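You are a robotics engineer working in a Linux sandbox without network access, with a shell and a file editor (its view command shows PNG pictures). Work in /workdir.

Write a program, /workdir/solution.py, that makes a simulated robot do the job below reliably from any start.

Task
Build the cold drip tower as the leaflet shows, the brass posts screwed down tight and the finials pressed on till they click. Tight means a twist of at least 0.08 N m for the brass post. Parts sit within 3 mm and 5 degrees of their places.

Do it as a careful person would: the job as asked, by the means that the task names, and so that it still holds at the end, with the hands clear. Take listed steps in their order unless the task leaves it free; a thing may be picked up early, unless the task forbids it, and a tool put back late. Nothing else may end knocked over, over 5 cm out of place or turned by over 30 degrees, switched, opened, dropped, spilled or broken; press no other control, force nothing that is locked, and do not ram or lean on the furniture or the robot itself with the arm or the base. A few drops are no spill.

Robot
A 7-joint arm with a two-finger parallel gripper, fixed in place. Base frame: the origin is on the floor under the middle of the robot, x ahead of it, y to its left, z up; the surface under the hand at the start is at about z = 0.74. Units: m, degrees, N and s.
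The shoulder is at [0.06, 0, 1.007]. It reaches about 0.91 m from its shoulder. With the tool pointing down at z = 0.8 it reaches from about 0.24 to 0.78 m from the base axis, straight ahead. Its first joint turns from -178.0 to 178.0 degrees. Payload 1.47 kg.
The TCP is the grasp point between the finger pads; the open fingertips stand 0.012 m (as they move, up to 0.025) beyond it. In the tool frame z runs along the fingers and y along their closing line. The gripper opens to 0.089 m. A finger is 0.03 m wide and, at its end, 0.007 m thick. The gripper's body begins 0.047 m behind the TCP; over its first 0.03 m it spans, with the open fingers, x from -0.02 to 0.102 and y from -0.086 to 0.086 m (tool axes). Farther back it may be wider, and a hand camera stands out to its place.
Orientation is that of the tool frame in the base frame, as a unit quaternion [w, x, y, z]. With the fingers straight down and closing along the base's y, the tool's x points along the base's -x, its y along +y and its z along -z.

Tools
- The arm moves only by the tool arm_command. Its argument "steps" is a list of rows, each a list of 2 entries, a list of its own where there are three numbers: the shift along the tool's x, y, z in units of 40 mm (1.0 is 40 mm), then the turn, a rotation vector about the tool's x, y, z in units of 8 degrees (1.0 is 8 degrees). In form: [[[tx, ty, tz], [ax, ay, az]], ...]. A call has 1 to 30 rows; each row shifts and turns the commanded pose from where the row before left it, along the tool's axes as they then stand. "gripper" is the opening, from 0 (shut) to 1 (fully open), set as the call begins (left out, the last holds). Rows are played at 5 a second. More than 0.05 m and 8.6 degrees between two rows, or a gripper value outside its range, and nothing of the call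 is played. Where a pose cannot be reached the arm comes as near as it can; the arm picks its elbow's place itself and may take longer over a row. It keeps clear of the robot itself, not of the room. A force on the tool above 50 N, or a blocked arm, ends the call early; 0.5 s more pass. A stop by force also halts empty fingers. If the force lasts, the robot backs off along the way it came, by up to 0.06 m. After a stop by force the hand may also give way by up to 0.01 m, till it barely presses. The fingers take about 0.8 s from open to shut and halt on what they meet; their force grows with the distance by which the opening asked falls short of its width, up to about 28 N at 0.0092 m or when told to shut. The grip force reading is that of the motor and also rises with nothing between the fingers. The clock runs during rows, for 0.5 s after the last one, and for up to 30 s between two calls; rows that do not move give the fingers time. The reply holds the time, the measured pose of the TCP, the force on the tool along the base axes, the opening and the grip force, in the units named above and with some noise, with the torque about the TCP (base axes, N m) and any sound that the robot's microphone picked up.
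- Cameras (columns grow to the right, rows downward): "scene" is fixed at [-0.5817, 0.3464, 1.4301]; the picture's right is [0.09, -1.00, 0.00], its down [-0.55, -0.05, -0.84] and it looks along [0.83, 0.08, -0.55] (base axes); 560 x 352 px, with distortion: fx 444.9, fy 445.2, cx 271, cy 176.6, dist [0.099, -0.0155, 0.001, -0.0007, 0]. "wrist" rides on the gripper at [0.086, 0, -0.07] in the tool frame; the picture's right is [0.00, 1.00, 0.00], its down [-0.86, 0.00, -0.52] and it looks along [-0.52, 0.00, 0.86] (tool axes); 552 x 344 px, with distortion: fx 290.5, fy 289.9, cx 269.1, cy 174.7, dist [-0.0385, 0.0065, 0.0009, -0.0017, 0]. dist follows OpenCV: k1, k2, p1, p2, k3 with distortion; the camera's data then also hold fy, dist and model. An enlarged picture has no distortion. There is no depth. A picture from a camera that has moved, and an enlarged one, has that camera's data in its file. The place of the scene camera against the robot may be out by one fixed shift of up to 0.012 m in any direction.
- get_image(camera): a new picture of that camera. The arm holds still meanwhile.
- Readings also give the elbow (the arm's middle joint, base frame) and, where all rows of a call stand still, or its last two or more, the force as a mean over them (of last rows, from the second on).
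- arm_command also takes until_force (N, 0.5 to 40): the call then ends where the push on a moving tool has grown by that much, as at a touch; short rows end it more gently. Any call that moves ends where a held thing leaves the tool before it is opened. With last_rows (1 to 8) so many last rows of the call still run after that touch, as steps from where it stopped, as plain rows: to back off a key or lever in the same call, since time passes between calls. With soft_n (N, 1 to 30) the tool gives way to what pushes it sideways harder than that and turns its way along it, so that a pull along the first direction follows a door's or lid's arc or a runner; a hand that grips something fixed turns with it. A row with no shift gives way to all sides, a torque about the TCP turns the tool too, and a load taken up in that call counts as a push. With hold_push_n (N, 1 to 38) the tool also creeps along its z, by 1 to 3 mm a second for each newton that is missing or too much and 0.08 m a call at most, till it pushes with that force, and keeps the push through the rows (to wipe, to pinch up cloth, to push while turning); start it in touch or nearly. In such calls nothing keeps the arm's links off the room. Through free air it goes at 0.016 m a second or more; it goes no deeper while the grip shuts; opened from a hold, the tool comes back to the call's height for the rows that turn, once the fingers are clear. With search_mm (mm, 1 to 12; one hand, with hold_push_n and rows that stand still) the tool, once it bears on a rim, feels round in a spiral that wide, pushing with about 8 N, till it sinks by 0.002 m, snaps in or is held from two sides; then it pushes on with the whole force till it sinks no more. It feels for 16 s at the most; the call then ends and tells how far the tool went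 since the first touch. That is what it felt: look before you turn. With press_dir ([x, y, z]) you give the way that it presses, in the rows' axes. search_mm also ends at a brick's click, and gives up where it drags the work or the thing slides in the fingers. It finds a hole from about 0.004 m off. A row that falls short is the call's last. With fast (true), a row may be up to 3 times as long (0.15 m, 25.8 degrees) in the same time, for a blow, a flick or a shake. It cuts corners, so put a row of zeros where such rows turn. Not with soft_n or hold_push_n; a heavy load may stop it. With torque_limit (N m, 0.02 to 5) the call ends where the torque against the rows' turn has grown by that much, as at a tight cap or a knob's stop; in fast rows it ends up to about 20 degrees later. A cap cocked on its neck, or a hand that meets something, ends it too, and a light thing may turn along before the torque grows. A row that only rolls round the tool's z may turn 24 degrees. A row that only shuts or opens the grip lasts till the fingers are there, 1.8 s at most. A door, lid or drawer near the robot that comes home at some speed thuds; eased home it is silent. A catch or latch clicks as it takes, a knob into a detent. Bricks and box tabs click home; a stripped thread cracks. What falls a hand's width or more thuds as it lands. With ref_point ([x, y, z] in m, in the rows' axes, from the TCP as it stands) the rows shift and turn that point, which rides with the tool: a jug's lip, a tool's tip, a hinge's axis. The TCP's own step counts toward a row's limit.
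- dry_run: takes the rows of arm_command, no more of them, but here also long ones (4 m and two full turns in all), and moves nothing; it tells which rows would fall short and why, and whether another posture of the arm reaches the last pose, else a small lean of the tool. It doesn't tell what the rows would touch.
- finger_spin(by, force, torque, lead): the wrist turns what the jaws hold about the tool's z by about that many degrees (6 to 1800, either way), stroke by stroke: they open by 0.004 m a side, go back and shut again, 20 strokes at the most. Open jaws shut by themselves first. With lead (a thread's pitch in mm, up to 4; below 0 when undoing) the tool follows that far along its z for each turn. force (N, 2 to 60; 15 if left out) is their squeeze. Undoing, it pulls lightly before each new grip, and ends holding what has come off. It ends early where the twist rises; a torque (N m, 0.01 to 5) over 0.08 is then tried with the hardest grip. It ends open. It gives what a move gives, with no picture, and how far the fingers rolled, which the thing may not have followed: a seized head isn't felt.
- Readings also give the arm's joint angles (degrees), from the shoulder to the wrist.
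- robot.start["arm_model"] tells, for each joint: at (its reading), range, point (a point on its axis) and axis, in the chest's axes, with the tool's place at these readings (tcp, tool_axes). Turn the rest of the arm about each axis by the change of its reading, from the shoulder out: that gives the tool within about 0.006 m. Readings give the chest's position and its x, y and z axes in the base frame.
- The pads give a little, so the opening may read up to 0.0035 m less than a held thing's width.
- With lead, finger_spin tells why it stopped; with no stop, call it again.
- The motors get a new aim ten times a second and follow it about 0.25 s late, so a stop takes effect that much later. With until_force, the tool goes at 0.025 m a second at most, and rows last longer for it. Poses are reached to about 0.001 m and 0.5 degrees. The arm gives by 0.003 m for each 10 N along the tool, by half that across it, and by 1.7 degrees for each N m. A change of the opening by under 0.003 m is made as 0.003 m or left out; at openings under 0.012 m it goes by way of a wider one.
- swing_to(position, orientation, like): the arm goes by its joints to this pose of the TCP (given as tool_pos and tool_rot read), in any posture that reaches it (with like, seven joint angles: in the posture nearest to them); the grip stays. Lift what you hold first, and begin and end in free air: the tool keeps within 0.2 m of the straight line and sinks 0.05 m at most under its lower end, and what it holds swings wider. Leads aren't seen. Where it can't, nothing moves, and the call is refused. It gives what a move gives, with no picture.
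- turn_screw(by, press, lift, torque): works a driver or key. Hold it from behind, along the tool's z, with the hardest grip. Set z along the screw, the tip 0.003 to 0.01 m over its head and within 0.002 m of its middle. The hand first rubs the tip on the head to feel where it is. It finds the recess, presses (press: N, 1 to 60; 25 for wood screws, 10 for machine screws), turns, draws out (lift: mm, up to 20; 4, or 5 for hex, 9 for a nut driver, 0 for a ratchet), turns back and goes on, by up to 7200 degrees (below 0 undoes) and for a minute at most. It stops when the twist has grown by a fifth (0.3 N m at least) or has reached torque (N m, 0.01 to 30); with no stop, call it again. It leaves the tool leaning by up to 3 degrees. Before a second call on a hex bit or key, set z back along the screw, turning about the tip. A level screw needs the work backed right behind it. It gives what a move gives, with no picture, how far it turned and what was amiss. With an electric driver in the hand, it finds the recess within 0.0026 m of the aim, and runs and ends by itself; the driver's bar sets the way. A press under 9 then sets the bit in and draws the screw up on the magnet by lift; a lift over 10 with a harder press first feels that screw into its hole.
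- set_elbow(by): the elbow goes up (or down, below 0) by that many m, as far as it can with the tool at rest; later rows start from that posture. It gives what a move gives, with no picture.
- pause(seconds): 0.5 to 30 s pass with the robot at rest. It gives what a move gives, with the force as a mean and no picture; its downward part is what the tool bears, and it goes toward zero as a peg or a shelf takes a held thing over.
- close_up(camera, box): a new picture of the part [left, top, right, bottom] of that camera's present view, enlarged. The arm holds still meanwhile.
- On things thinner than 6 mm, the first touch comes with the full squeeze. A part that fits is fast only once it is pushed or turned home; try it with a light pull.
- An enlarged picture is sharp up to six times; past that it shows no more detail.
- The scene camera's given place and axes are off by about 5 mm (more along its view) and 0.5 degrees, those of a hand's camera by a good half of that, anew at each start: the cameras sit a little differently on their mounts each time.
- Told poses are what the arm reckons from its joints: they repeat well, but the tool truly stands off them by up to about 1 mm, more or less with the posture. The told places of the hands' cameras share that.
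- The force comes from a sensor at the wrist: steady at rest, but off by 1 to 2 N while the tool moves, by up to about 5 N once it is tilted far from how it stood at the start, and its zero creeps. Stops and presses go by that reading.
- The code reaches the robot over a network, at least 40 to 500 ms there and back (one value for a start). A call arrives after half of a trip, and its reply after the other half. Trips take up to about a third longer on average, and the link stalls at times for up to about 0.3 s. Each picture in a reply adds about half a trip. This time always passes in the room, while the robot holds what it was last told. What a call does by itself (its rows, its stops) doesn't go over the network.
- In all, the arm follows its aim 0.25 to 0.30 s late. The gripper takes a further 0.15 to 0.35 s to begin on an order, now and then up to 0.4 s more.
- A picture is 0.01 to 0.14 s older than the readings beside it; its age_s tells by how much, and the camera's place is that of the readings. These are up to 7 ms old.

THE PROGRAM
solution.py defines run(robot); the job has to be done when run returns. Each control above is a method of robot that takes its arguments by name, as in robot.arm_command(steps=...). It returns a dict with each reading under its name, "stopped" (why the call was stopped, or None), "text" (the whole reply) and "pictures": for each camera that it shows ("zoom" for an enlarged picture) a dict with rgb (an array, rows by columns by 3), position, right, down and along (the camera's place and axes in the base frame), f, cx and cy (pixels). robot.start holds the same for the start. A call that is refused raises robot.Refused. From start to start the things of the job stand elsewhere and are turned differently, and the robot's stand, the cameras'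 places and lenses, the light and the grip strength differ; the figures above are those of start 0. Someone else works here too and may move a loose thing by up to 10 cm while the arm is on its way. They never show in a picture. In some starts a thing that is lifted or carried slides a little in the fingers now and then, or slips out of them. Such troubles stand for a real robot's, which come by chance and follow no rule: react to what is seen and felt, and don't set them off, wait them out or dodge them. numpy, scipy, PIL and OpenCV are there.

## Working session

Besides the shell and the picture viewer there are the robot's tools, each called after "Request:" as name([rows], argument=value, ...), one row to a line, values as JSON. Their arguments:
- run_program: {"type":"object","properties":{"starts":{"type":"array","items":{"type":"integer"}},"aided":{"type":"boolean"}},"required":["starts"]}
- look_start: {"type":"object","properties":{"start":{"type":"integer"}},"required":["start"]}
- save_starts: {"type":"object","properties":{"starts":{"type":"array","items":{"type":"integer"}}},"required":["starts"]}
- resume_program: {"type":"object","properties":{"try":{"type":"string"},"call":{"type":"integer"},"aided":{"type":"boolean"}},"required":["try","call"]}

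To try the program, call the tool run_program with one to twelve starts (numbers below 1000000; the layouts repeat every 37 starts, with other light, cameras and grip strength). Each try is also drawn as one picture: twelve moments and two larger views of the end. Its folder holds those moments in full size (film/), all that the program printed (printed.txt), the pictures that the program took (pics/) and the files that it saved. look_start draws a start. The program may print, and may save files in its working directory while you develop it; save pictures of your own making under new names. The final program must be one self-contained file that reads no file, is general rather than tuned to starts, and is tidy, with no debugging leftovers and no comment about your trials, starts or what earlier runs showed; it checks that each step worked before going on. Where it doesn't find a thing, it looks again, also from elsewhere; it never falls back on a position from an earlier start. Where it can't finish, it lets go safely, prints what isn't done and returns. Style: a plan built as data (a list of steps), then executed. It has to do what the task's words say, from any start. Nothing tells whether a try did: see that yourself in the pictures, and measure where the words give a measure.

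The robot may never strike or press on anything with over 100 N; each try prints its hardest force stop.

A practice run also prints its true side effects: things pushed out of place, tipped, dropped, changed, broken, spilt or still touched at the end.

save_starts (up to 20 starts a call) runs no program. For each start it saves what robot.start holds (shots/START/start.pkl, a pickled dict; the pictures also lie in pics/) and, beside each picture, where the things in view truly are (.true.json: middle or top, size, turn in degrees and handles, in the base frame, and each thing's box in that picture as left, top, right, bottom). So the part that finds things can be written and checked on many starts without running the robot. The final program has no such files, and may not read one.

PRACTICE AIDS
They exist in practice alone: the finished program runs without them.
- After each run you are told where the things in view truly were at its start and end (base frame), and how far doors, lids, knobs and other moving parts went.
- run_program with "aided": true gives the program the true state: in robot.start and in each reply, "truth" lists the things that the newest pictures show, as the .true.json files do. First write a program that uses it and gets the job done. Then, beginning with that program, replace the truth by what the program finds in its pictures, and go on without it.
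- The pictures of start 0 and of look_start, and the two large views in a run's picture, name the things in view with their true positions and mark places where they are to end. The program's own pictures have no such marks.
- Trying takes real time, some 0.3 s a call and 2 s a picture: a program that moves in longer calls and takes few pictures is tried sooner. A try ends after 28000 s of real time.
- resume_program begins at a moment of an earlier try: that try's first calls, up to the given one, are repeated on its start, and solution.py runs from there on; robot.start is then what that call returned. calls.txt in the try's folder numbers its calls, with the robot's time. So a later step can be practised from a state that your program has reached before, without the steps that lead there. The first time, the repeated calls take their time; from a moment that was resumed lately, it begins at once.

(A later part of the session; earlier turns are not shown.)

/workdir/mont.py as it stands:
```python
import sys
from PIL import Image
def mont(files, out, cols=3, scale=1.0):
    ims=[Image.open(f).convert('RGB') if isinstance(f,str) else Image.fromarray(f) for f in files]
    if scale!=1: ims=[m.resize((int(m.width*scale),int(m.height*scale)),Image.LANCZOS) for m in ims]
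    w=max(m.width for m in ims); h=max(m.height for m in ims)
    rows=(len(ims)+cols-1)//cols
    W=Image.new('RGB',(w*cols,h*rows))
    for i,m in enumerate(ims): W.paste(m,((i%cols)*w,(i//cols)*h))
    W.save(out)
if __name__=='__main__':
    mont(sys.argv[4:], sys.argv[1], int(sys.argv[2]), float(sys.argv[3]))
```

View /tmp/a.png

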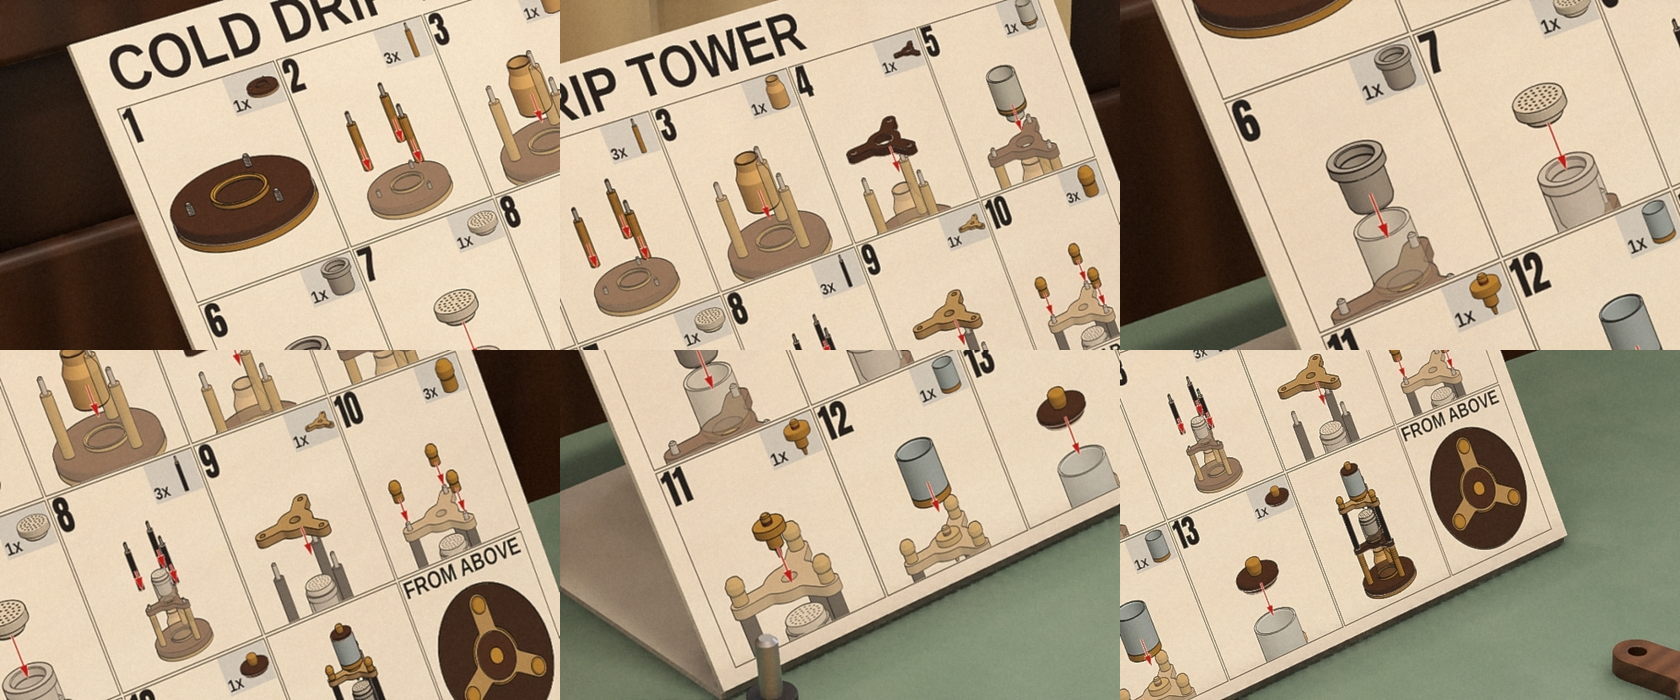

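View /tmp/b.png

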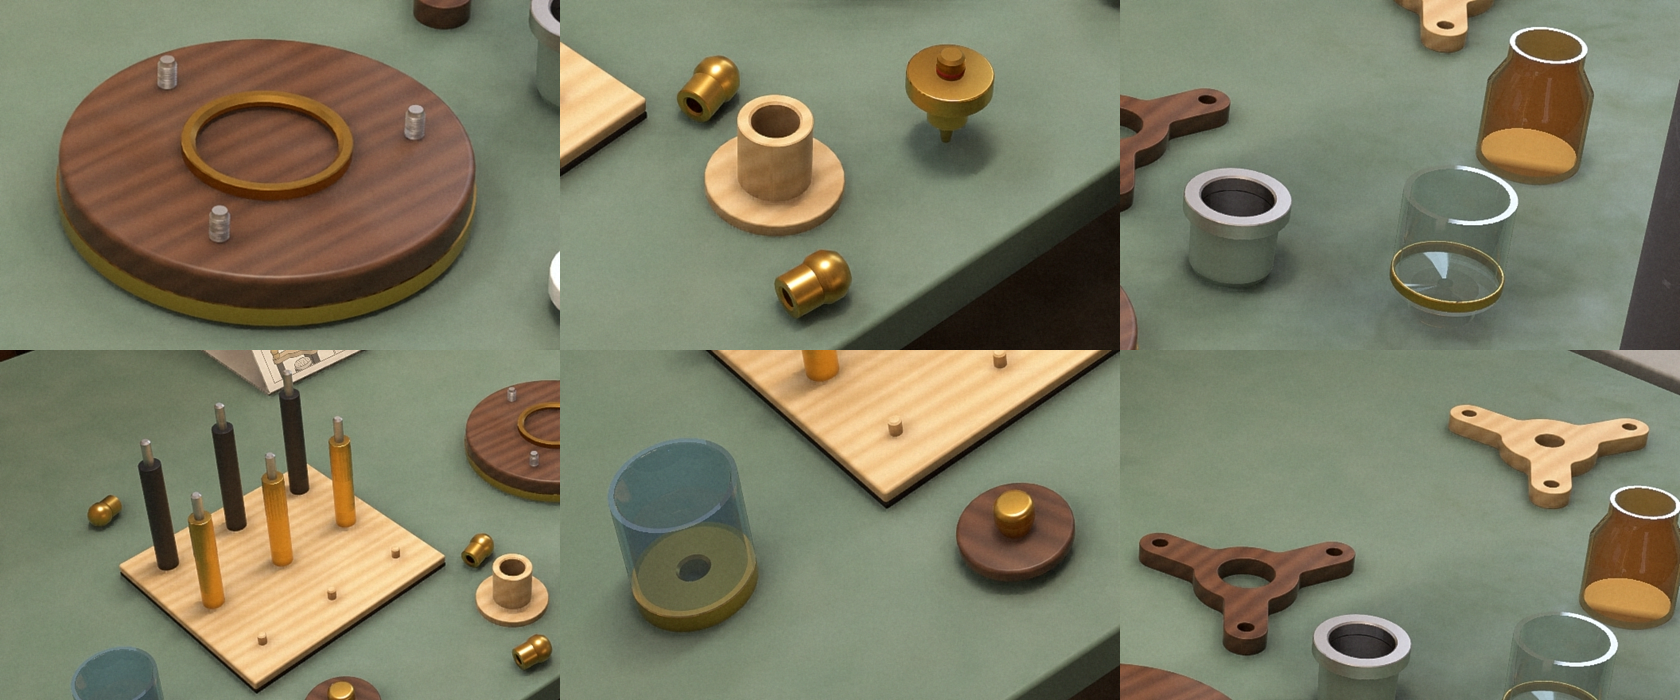

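```bash
cd /workdir; cat > /tmp/t.py <<'EOF'
import json, pickle, numpy as np
from PIL import Image, ImageDraw
W=Image.new('RGB',(5*400,4*400),'white'); d=ImageDraw.Draw(W)
for i in range(20):
    s=pickle.load(open(f'shots/{i}/start.pkl','rb'))
    T={}
    for c in ['scene','wrist']:
        for t in json.load(open(f'shots/{i}/pics/000_{c}.true.json'))['things']:
            T[(t['name'],tuple(t['centre']))]=t
    print(i, s['tool_pos'], s['tool_rot'], s['joint angles'], s['chest position'], s['pictures']['scene']['position'], s['pictures']['scene']['rgb'].shape, s['pictures']['wrist']['rgb'].shape, s['pictures']['wrist']['f'], len(T))
    ox,oy=(i%5)*400+200,(i//5)*400+330
    P=lambda x,y:(ox-y*210,oy-x*300*0.7)
    d.ellipse([ox-5,oy-5,ox+5,oy+5],fill='red'); d.text((ox-190,oy-320),str(i),fill='red')
    for t in T.values():
        x,y=P(*t['centre'][:2]); r=t['size'][0]/2*210
        d.ellipse([x-r,y-r,x+r,y+r],outline='black'); d.text((x+r,y-4),t['name'].split()[-1][:3] if 'cyl' not in t['name'] else t['name'][:3],fill='blue')
    if i<20:
      print('   ', [(t['name'],t['centre'],t['tilt'],round(float(np.hypot(t['centre'][0]-.06,t['centre'][1])),2)) for t in T.values() if t['tilt']!=0 or np.hypot(t['centre'][0]-.06,t['centre'][1])>0.7])
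W.save('/tmp/a.png')
EOF
python3 /tmp/t.py
```

```text
0 [0.4806, 0.2332, 0.9867] [0.001, 0.001, 1.0, 0.001] [21.9, 1.4, 7.2, 112.0, -0.2, 66.5, -150.8] [-0.0, -0.0001, 1.0069] [-0.5817  0.3464  1.4301] (352, 560, 3) (344, 552, 3) 290.5 16
    [('maple yoke', [0.764, 0.1, 0.746], 0, 0.71), ('brass finial', [0.209, 0.763, 0.75], 85, 0.78), ('brass finial', [0.188, 0.425, 0.75], 85, 0.44)]
1 [0.3747, 0.3472, 1.079] [-0.001, 0.001, 1.0, -0.001] [46.8, -1.9, 1.0, 100.7, 0.1, 81.3, -132.1] [-0.0, 0.0, 1.0068] [-0.1232  0.5659  1.595 ] (352, 560, 3) (344, 552, 3) 290.5 16
    [('drip valve', [0.222, 0.084, 0.756], 71, 0.18), ('brass finial', [0.582, 0.341, 0.75], 85, 0.62), ('brass finial', [0.24, 0.359, 0.75], 85, 0.4)]
2 [0.4604, -0.0508, 1.0496] [-0.001, -0.001, 1.0, 0.001] [-93.1, -45.7, 60.4, 115.7, 38.5, 91.1, 138.4] [0.0001, -0.0001, 1.0068] [ 0.0317 -0.7607  1.6359] (352, 560, 3) (344, 552, 3) 290.5 16
    [('maple yoke', [0.642, -0.516, 0.746], 0, 0.78), ('brass finial', [0.584, 0.039, 0.75], 85, 0.53), ('brass finial', [0.411, 0.122, 0.75], 85, 0.37)]
3 [0.3991, 0.355, 1.035] [0.0, 0.0, 1.0, 0.0] [45.8, 2.3, 0.6, 103.1, 0.0, 74.6, -133.7] [0.0, -0.0002, 1.0071] [ 0.6028 -0.5397  1.6138] (352, 560, 3) (344, 552, 3) 290.5 16
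    [('maple yoke', [0.799, -0.021, 0.746], 0, 0.74), ('brass finial', [0.426, 0.581, 0.75], 85, 0.69), ('brass finial', [0.104, 0.446, 0.75], 85, 0.45)]
4 [0.4688, 0.1412, 1.0117] [0.0, 0.0, 1.0, 0.002] [98.9, -28.9, -67.2, 117.5, -27.1, 76.0, -138.6] [-0.0002, 0.0002, 1.0069] [-0.2353 -0.9153  1.7653] (352, 560, 3) (344, 552, 3) 290.5 16
    [('maple yoke', [0.607, -0.508, 0.746], 0, 0.75), ('brew cylinder', [0.467, -0.611, 0.774], 0, 0.73), ('brass finial', [0.526, 0.007, 0.75], 85, 0.47), ('brass finial', [0.638, 0.064, 0.75], 85, 0.58)]
5 [0.4599, 0.0504, 0.9944] [0.0, 0.0, 1.0, 0.0] [90.0, -44.5, -64.3, 123.9, -39.7, 81.7, -139.2] [-0.0, -0.0, 1.0071] [0.0981 0.9086 1.9883] (352, 560, 3) (344, 552, 3) 290.5 16
    [('brass finial', [0.575, 0.126, 0.75], 82, 0.53), ('brass finial', [0.513, 0.089, 0.75], 85, 0.46)]
6 [0.4082, -0.2566, 1.0773] [-0.001, -0.001, 1.0, 0.0] [-39.0, -8.9, 2.3, 108.4, 0.4, 80.6, 143.2] [-0.0, 0.0001, 1.0069] [-0.0236  0.5555  1.4785] (352, 560, 3) (344, 552, 3) 290.5 16
    [('brass finial', [0.576, 0.07, 0.75], 85, 0.52), ('brass finial', [0.657, 0.223, 0.75], 85, 0.64)]
7 [0.3512, -0.3589, 1.0771] [0.0, -0.001, 1.0, 0.0] [-50.2, -3.3, -0.8, 102.5, 0.0, 80.7, 129.0] [0.0002, -0.0001, 1.007] [-0.0096 -1.1482  1.8092] (352, 560, 3) (344, 552, 3) 290.5 16
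    [('maple yoke', [0.526, -0.623, 0.746], 0, 0.78), ('brass finial', [0.565, 0.165, 0.75], 85, 0.53), ('brass finial', [0.299, 0.307, 0.75], 85, 0.39)]
8 [0.3296, 0.397, 1.0244] [0.0, 0.0, 1.0, 0.0] [55.1, 0.3, 0.7, 107.1, 0.0, 72.6, -124.2] [0.0001, 0.0002, 1.0069] [-0.1281 -1.0765  1.6475] (352, 560, 3) (344, 552, 3) 290.5 16
    [('brass finial', [0.508, 0.241, 0.75], 85, 0.51), ('brass finial', [0.591, 0.452, 0.75], 85, 0.7)]
9 [0.2834, 0.3589, 1.067] [0.0, 0.002, 1.0, 0.001] [57.7, -11.0, 0.4, 112.3, 0.1, 78.7, -121.8] [-0.0001, 0.0002, 1.007] [-0.3544  0.5296  1.6231] (352, 560, 3) (344, 552, 3) 290.5 16
    [('black post', [0.143, 0.75, 0.816], 0, 0.75), ('black post', [0.198, 0.706, 0.816], 0, 0.72), ('brass post', [0.102, 0.699, 0.807], 0, 0.7), ('brass finial', [0.276, 0.496, 0.75], 85, 0.54), ('brass finial', [0.021, 0.674, 0.75], 85, 0.68)]
10 [0.4367, 0.3071, 1.0082] [0.0, -0.001, 1.0, 0.0] [34.9, 1.8, 4.4, 108.0, -0.2, 70.2, -140.8] [0.0, -0.0, 1.007] [ 0.5538 -0.9299  1.6605] (352, 560, 3) (344, 552, 3) 290.5 16
    [('maple yoke', [0.864, 0.135, 0.746], 0, 0.82), ('amber flask', [0.777, -0.027, 0.776], 0, 0.72), ('brass finial', [0.305, 0.685, 0.75], 85, 0.73)]
11 [0.4092, -0.2164, 1.0706] [0.001, 0.0, 1.0, 0.0] [-40.9, -13.5, 7.9, 113.9, 1.9, 79.3, 146.5] [-0.0, 0.0002, 1.007] [0.1727 0.9993 1.8917] (352, 560, 3) (344, 552, 3) 290.5 16
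    [('brass finial', [0.36, 0.478, 0.75], 85, 0.56), ('brass finial', [0.466, 0.372, 0.75], 85, 0.55)]
12 [0.4118, 0.2113, 1.0646] [0.001, 0.0, 1.0, 0.001] [59.3, -15.0, -24.6, 115.0, -6.3, 78.6, -143.4] [-0.0, 0.0, 1.007] [-0.4071  0.6025  1.4766] (352, 560, 3) (344, 552, 3) 290.5 16
    [('maple yoke', [0.783, 0.086, 0.746], 0, 0.73), ('brass finial', [0.062, 0.357, 0.75], 85, 0.36), ('brass finial', [0.12, 0.58, 0.75], 85, 0.58)]
13 [0.049, 0.365, 1.0613] [0.001, 0.0, 1.0, -0.001] [90.5, -22.1, 1.0, 123.3, 0.3, 78.9, -88.6] [-0.0001, -0.0001, 1.0069] [ 0.5258 -0.458   1.5063] (352, 560, 3) (344, 552, 3) 290.5 16
    [('maple yoke', [0.784, 0.242, 0.746], 0, 0.76), ('brass finial', [0.374, 0.562, 0.75], 85, 0.64), ('brass finial', [0.065, 0.51, 0.75], 85, 0.51)]
14 [0.3798, 0.0971, 1.0641] [0.0, 0.0, 1.0, 0.0] [65.8, -37.0, -35.4, 126.6, -20.5, 85.3, -142.1] [-0.0, 0.0001, 1.0069] [0.0078 0.8756 1.7915] (352, 560, 3) (344, 552, 3) 290.5 16
    [('brass finial', [0.504, 0.204, 0.762], 85, 0.49), ('brass finial', [0.576, 0.039, 0.75], 85, 0.52)]
15 [0.5261, -0.013, 1.0073] [-0.001, 0.002, 1.0, -0.001] [101.4, -52.4, -73.7, 108.4, -49.5, 91.2, -144.0] [0.0, 0.0001, 1.0071] [ 0.6404 -0.5953  1.9991] (352, 560, 3) (344, 552, 3) 290.5 16
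    [('maple yoke', [0.813, -0.051, 0.746], 0, 0.75), ('brass finial', [0.218, 0.199, 0.75], 83, 0.25), ('brass finial', [0.179, 0.642, 0.75], 85, 0.65), ('brass finial', [0.103, 0.529, 0.75], 85, 0.53)]
16 [0.4297, -0.2395, 1.0558] [0.0, -0.002, 1.0, 0.0] [-35.3, -7.6, 2.2, 110.6, 0.3, 77.0, 146.6] [0.0001, 0.0001, 1.0069] [0.0137 0.7965 1.4376] (352, 560, 3) (344, 552, 3) 290.5 16
    [('brass finial', [0.621, 0.292, 0.75], 85, 0.63), ('brass finial', [0.443, 0.467, 0.75], 85, 0.6)]
17 [0.397, 0.0226, 1.0706] [0.0, 0.0, 1.0, 0.0] [78.1, -51.0, -46.8, 123.1, -34.8, 95.8, -139.8] [-0.0001, 0.0, 1.0069] [-0.2778  0.6039  1.6185] (352, 560, 3) (344, 552, 3) 290.5 16
    [('maple yoke', [0.828, 0.069, 0.746], 0, 0.77), ('brass finial', [0.372, 0.61, 0.75], 85, 0.69), ('brass finial', [0.277, 0.22, 0.75], 85, 0.31)]
18 [0.3707, -0.3065, 1.0266] [0.0, -0.001, 1.0, 0.0] [-45.0, -8.1, 0.4, 116.0, 0.1, 72.2, 135.3] [0.0, -0.0, 1.0071] [-0.1276  0.3703  1.6105] (352, 560, 3) (344, 552, 3) 290.5 16
    [('maple yoke', [0.567, -0.522, 0.746], 0, 0.73), ('brass finial', [0.348, 0.326, 0.75], 85, 0.43), ('brass finial', [0.611, 0.149, 0.75], 85, 0.57)]
19 [0.4512, -0.1865, 1.0417] [0.001, 0.001, 1.0, -0.002] [-49.1, -9.7, 21.8, 114.3, 3.6, 74.6, 151.6] [0.0001, 0.0, 1.0071] [0.0563 0.4554 1.7558] (352, 560, 3) (344, 552, 3) 290.5 16
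    [('brass finial', [0.269, 0.479, 0.75], 85, 0.52), ('brass finial', [0.431, 0.438, 0.75], 85, 0.57)]
```

View /tmp/a.png

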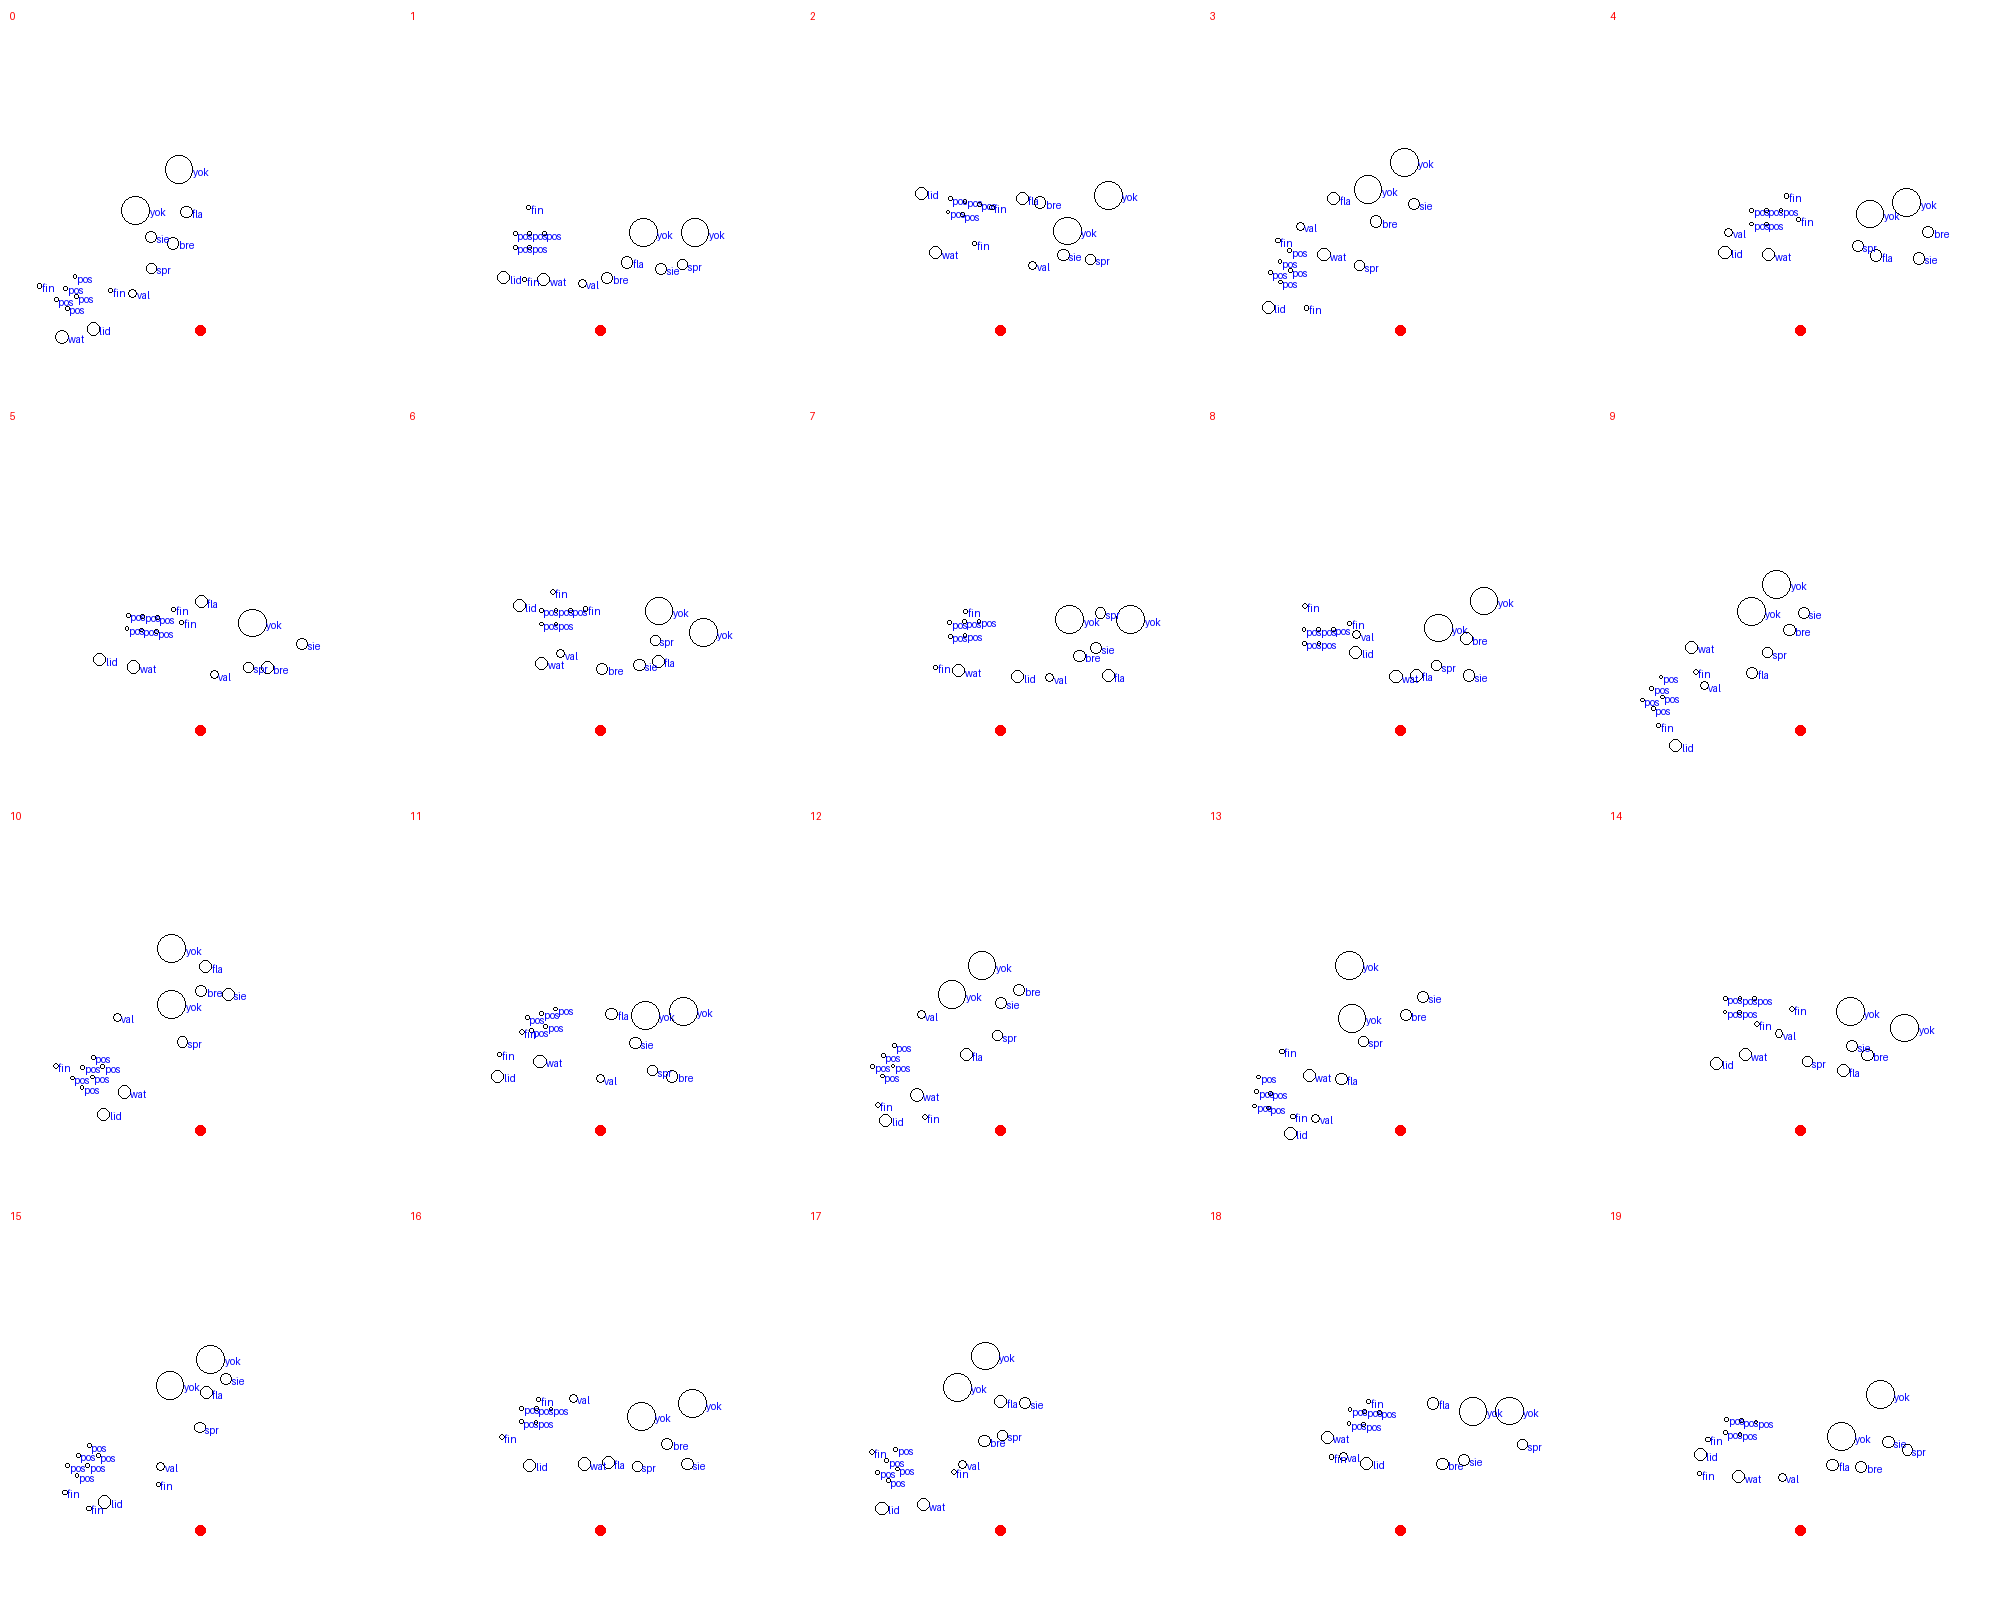

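```bash
cd /workdir; python3 mont.py /tmp/a.png 3 1.15 $(for i in 12 13 14 15 16 17 18 19; do echo shots/$i/pics/000_scene.png; done); python3 mont.py /tmp/b.png 4 0.9 $(for i in $(seq 0 19); do echo shots/$i/pics/000_wrist.png; done); python3 -c "
import pickle
for i in range(20):
    s=pickle.load(open(f'shots/{i}/start.pkl','rb')); w=s['pictures']['wrist']; c=s['pictures']['scene']
    print(i,w['f'],w['fy'],w['cx'],w['cy'],w['dist'],w['position']-s['tool_pos'],w['along'], c['f'],c['dist'])
"
```

```text
0 290.5 289.9 269.1 174.7 [-0.0385  0.0065  0.0009 -0.0017  0.    ] [-0.0867  0.0001  0.0706] [ 0.5178 -0.001  -0.8555] 444.9 [ 0.099  -0.0155  0.001  -0.0007  0.    ]
1 290.5 289.9 269.1 174.7 [-0.0385  0.0065  0.0009 -0.0017  0.    ] [-0.0867  0.0003  0.0706] [ 0.5142 -0.0012 -0.8577] 383.3 [ 0.099  -0.0155  0.001  -0.0007  0.    ]
2 290.5 289.9 269.1 174.7 [-0.0385  0.0065  0.0009 -0.0017  0.    ] [-0.0869 -0.0004  0.0706] [ 0.5147  0.0038 -0.8573] 392.9 [ 0.099  -0.0155  0.001  -0.0007  0.    ]
3 290.5 289.9 269.1 174.7 [-0.0385  0.0065  0.0009 -0.0017  0.    ] [-0.0866 -0.0002  0.0704] [ 5.163e-01  5.000e-04 -8.564e-01] 381.1 [ 0.099  -0.0155  0.001  -0.0007  0.    ]
4 290.5 289.9 269.1 174.7 [-0.0385  0.0065  0.0009 -0.0017  0.    ] [-0.0867 -0.0003  0.0706] [ 0.5176  0.0024 -0.8556] 463.0 [ 0.099  -0.0155  0.001  -0.0007  0.    ]
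5 290.5 289.9 269.1 174.7 [-0.0385  0.0065  0.0009 -0.0017  0.    ] [-0.0865 -0.0002  0.0703] [ 0.5157 -0.0011 -0.8568] 392.2 [ 0.099  -0.0155  0.001  -0.0007  0.    ]
6 290.5 289.9 269.1 174.7 [-0.0385  0.0065  0.0009 -0.0017  0.    ] [-0.0867 -0.0005  0.071 ] [ 0.5156  0.0016 -0.8568] 381.5 [ 0.099  -0.0155  0.001  -0.0007  0.    ]
7 290.5 289.9 269.1 174.7 [-0.0385  0.0065  0.0009 -0.0017  0.    ] [-0.0866  0.      0.0704] [ 0.5165  0.0009 -0.8562] 463.0 [ 0.099  -0.0155  0.001  -0.0007  0.    ]
8 290.5 289.9 269.1 174.7 [-0.0385  0.0065  0.0009 -0.0017  0.    ] [-0.0865 -0.0002  0.0704] [ 0.5158 -0.0009 -0.8567] 463.0 [ 0.099  -0.0155  0.001  -0.0007  0.    ]
9 290.5 289.9 269.1 174.7 [-0.0385  0.0065  0.0009 -0.0017  0.    ] [-8.69e-02  1.00e-04  7.03e-02] [ 5.169e-01  6.000e-04 -8.561e-01] 331.0 [ 0.099  -0.0155  0.001  -0.0007  0.    ]
10 290.5 289.9 269.1 174.7 [-0.0385  0.0065  0.0009 -0.0017  0.    ] [-8.65e-02 -1.00e-04  7.02e-02] [ 0.5172  0.0032 -0.8558] 463.0 [ 0.099  -0.0155  0.001  -0.0007  0.    ]
11 290.5 289.9 269.1 174.7 [-0.0385  0.0065  0.0009 -0.0017  0.    ] [-0.0867  0.      0.0702] [ 5.189e-01 -7.000e-04 -8.548e-01] 399.0 [ 0.099  -0.0155  0.001  -0.0007  0.    ]
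12 290.5 289.9 269.1 174.7 [-0.0385  0.0065  0.0009 -0.0017  0.    ] [-8.68e-02 -1.00e-04  7.00e-02] [ 5.195e-01  1.000e-04 -8.545e-01] 375.1 [ 0.099  -0.0155  0.001  -0.0007  0.    ]
13 290.5 289.9 269.1 174.7 [-0.0385  0.0065  0.0009 -0.0017  0.    ] [-0.0866 -0.0002  0.0703] [ 0.517  -0.0009 -0.856 ] 299.2 [ 0.099  -0.0155  0.001  -0.0007  0.    ]
14 290.5 289.9 269.1 174.7 [-0.0385  0.0065  0.0009 -0.0017  0.    ] [-0.0869 -0.0005  0.0705] [ 5.152e-01  8.000e-04 -8.570e-01] 463.0 [ 0.099  -0.0155  0.001  -0.0007  0.    ]
15 290.5 289.9 269.1 174.7 [-0.0385  0.0065  0.0009 -0.0017  0.    ] [-0.0866  0.0004  0.0705] [ 0.516  -0.003  -0.8565] 418.6 [ 0.099  -0.0155  0.001  -0.0007  0.    ]
16 290.5 289.9 269.1 174.7 [-0.0385  0.0065  0.0009 -0.0017  0.    ] [-0.0866 -0.0005  0.0705] [ 0.5168  0.0022 -0.8561] 391.5 [ 0.099  -0.0155  0.001  -0.0007  0.    ]
17 290.5 289.9 269.1 174.7 [-0.0385  0.0065  0.0009 -0.0017  0.    ] [-0.087   0.      0.0705] [ 5.180e-01  2.000e-04 -8.553e-01] 317.1 [ 0.099  -0.0155  0.001  -0.0007  0.    ]
18 290.5 289.9 269.1 174.7 [-0.0385  0.0065  0.0009 -0.0017  0.    ] [-0.0868 -0.0002  0.0702] [ 0.5169  0.0012 -0.856 ] 439.0 [ 0.099  -0.0155  0.001  -0.0007  0.    ]
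19 290.5 289.9 269.1 174.7 [-0.0385  0.0065  0.0009 -0.0017  0.    ] [-0.0866  0.0005  0.0704] [ 0.5181 -0.0028 -0.8554] 291.9 [ 0.099  -0.0155  0.001  -0.0007  0.    ]
```

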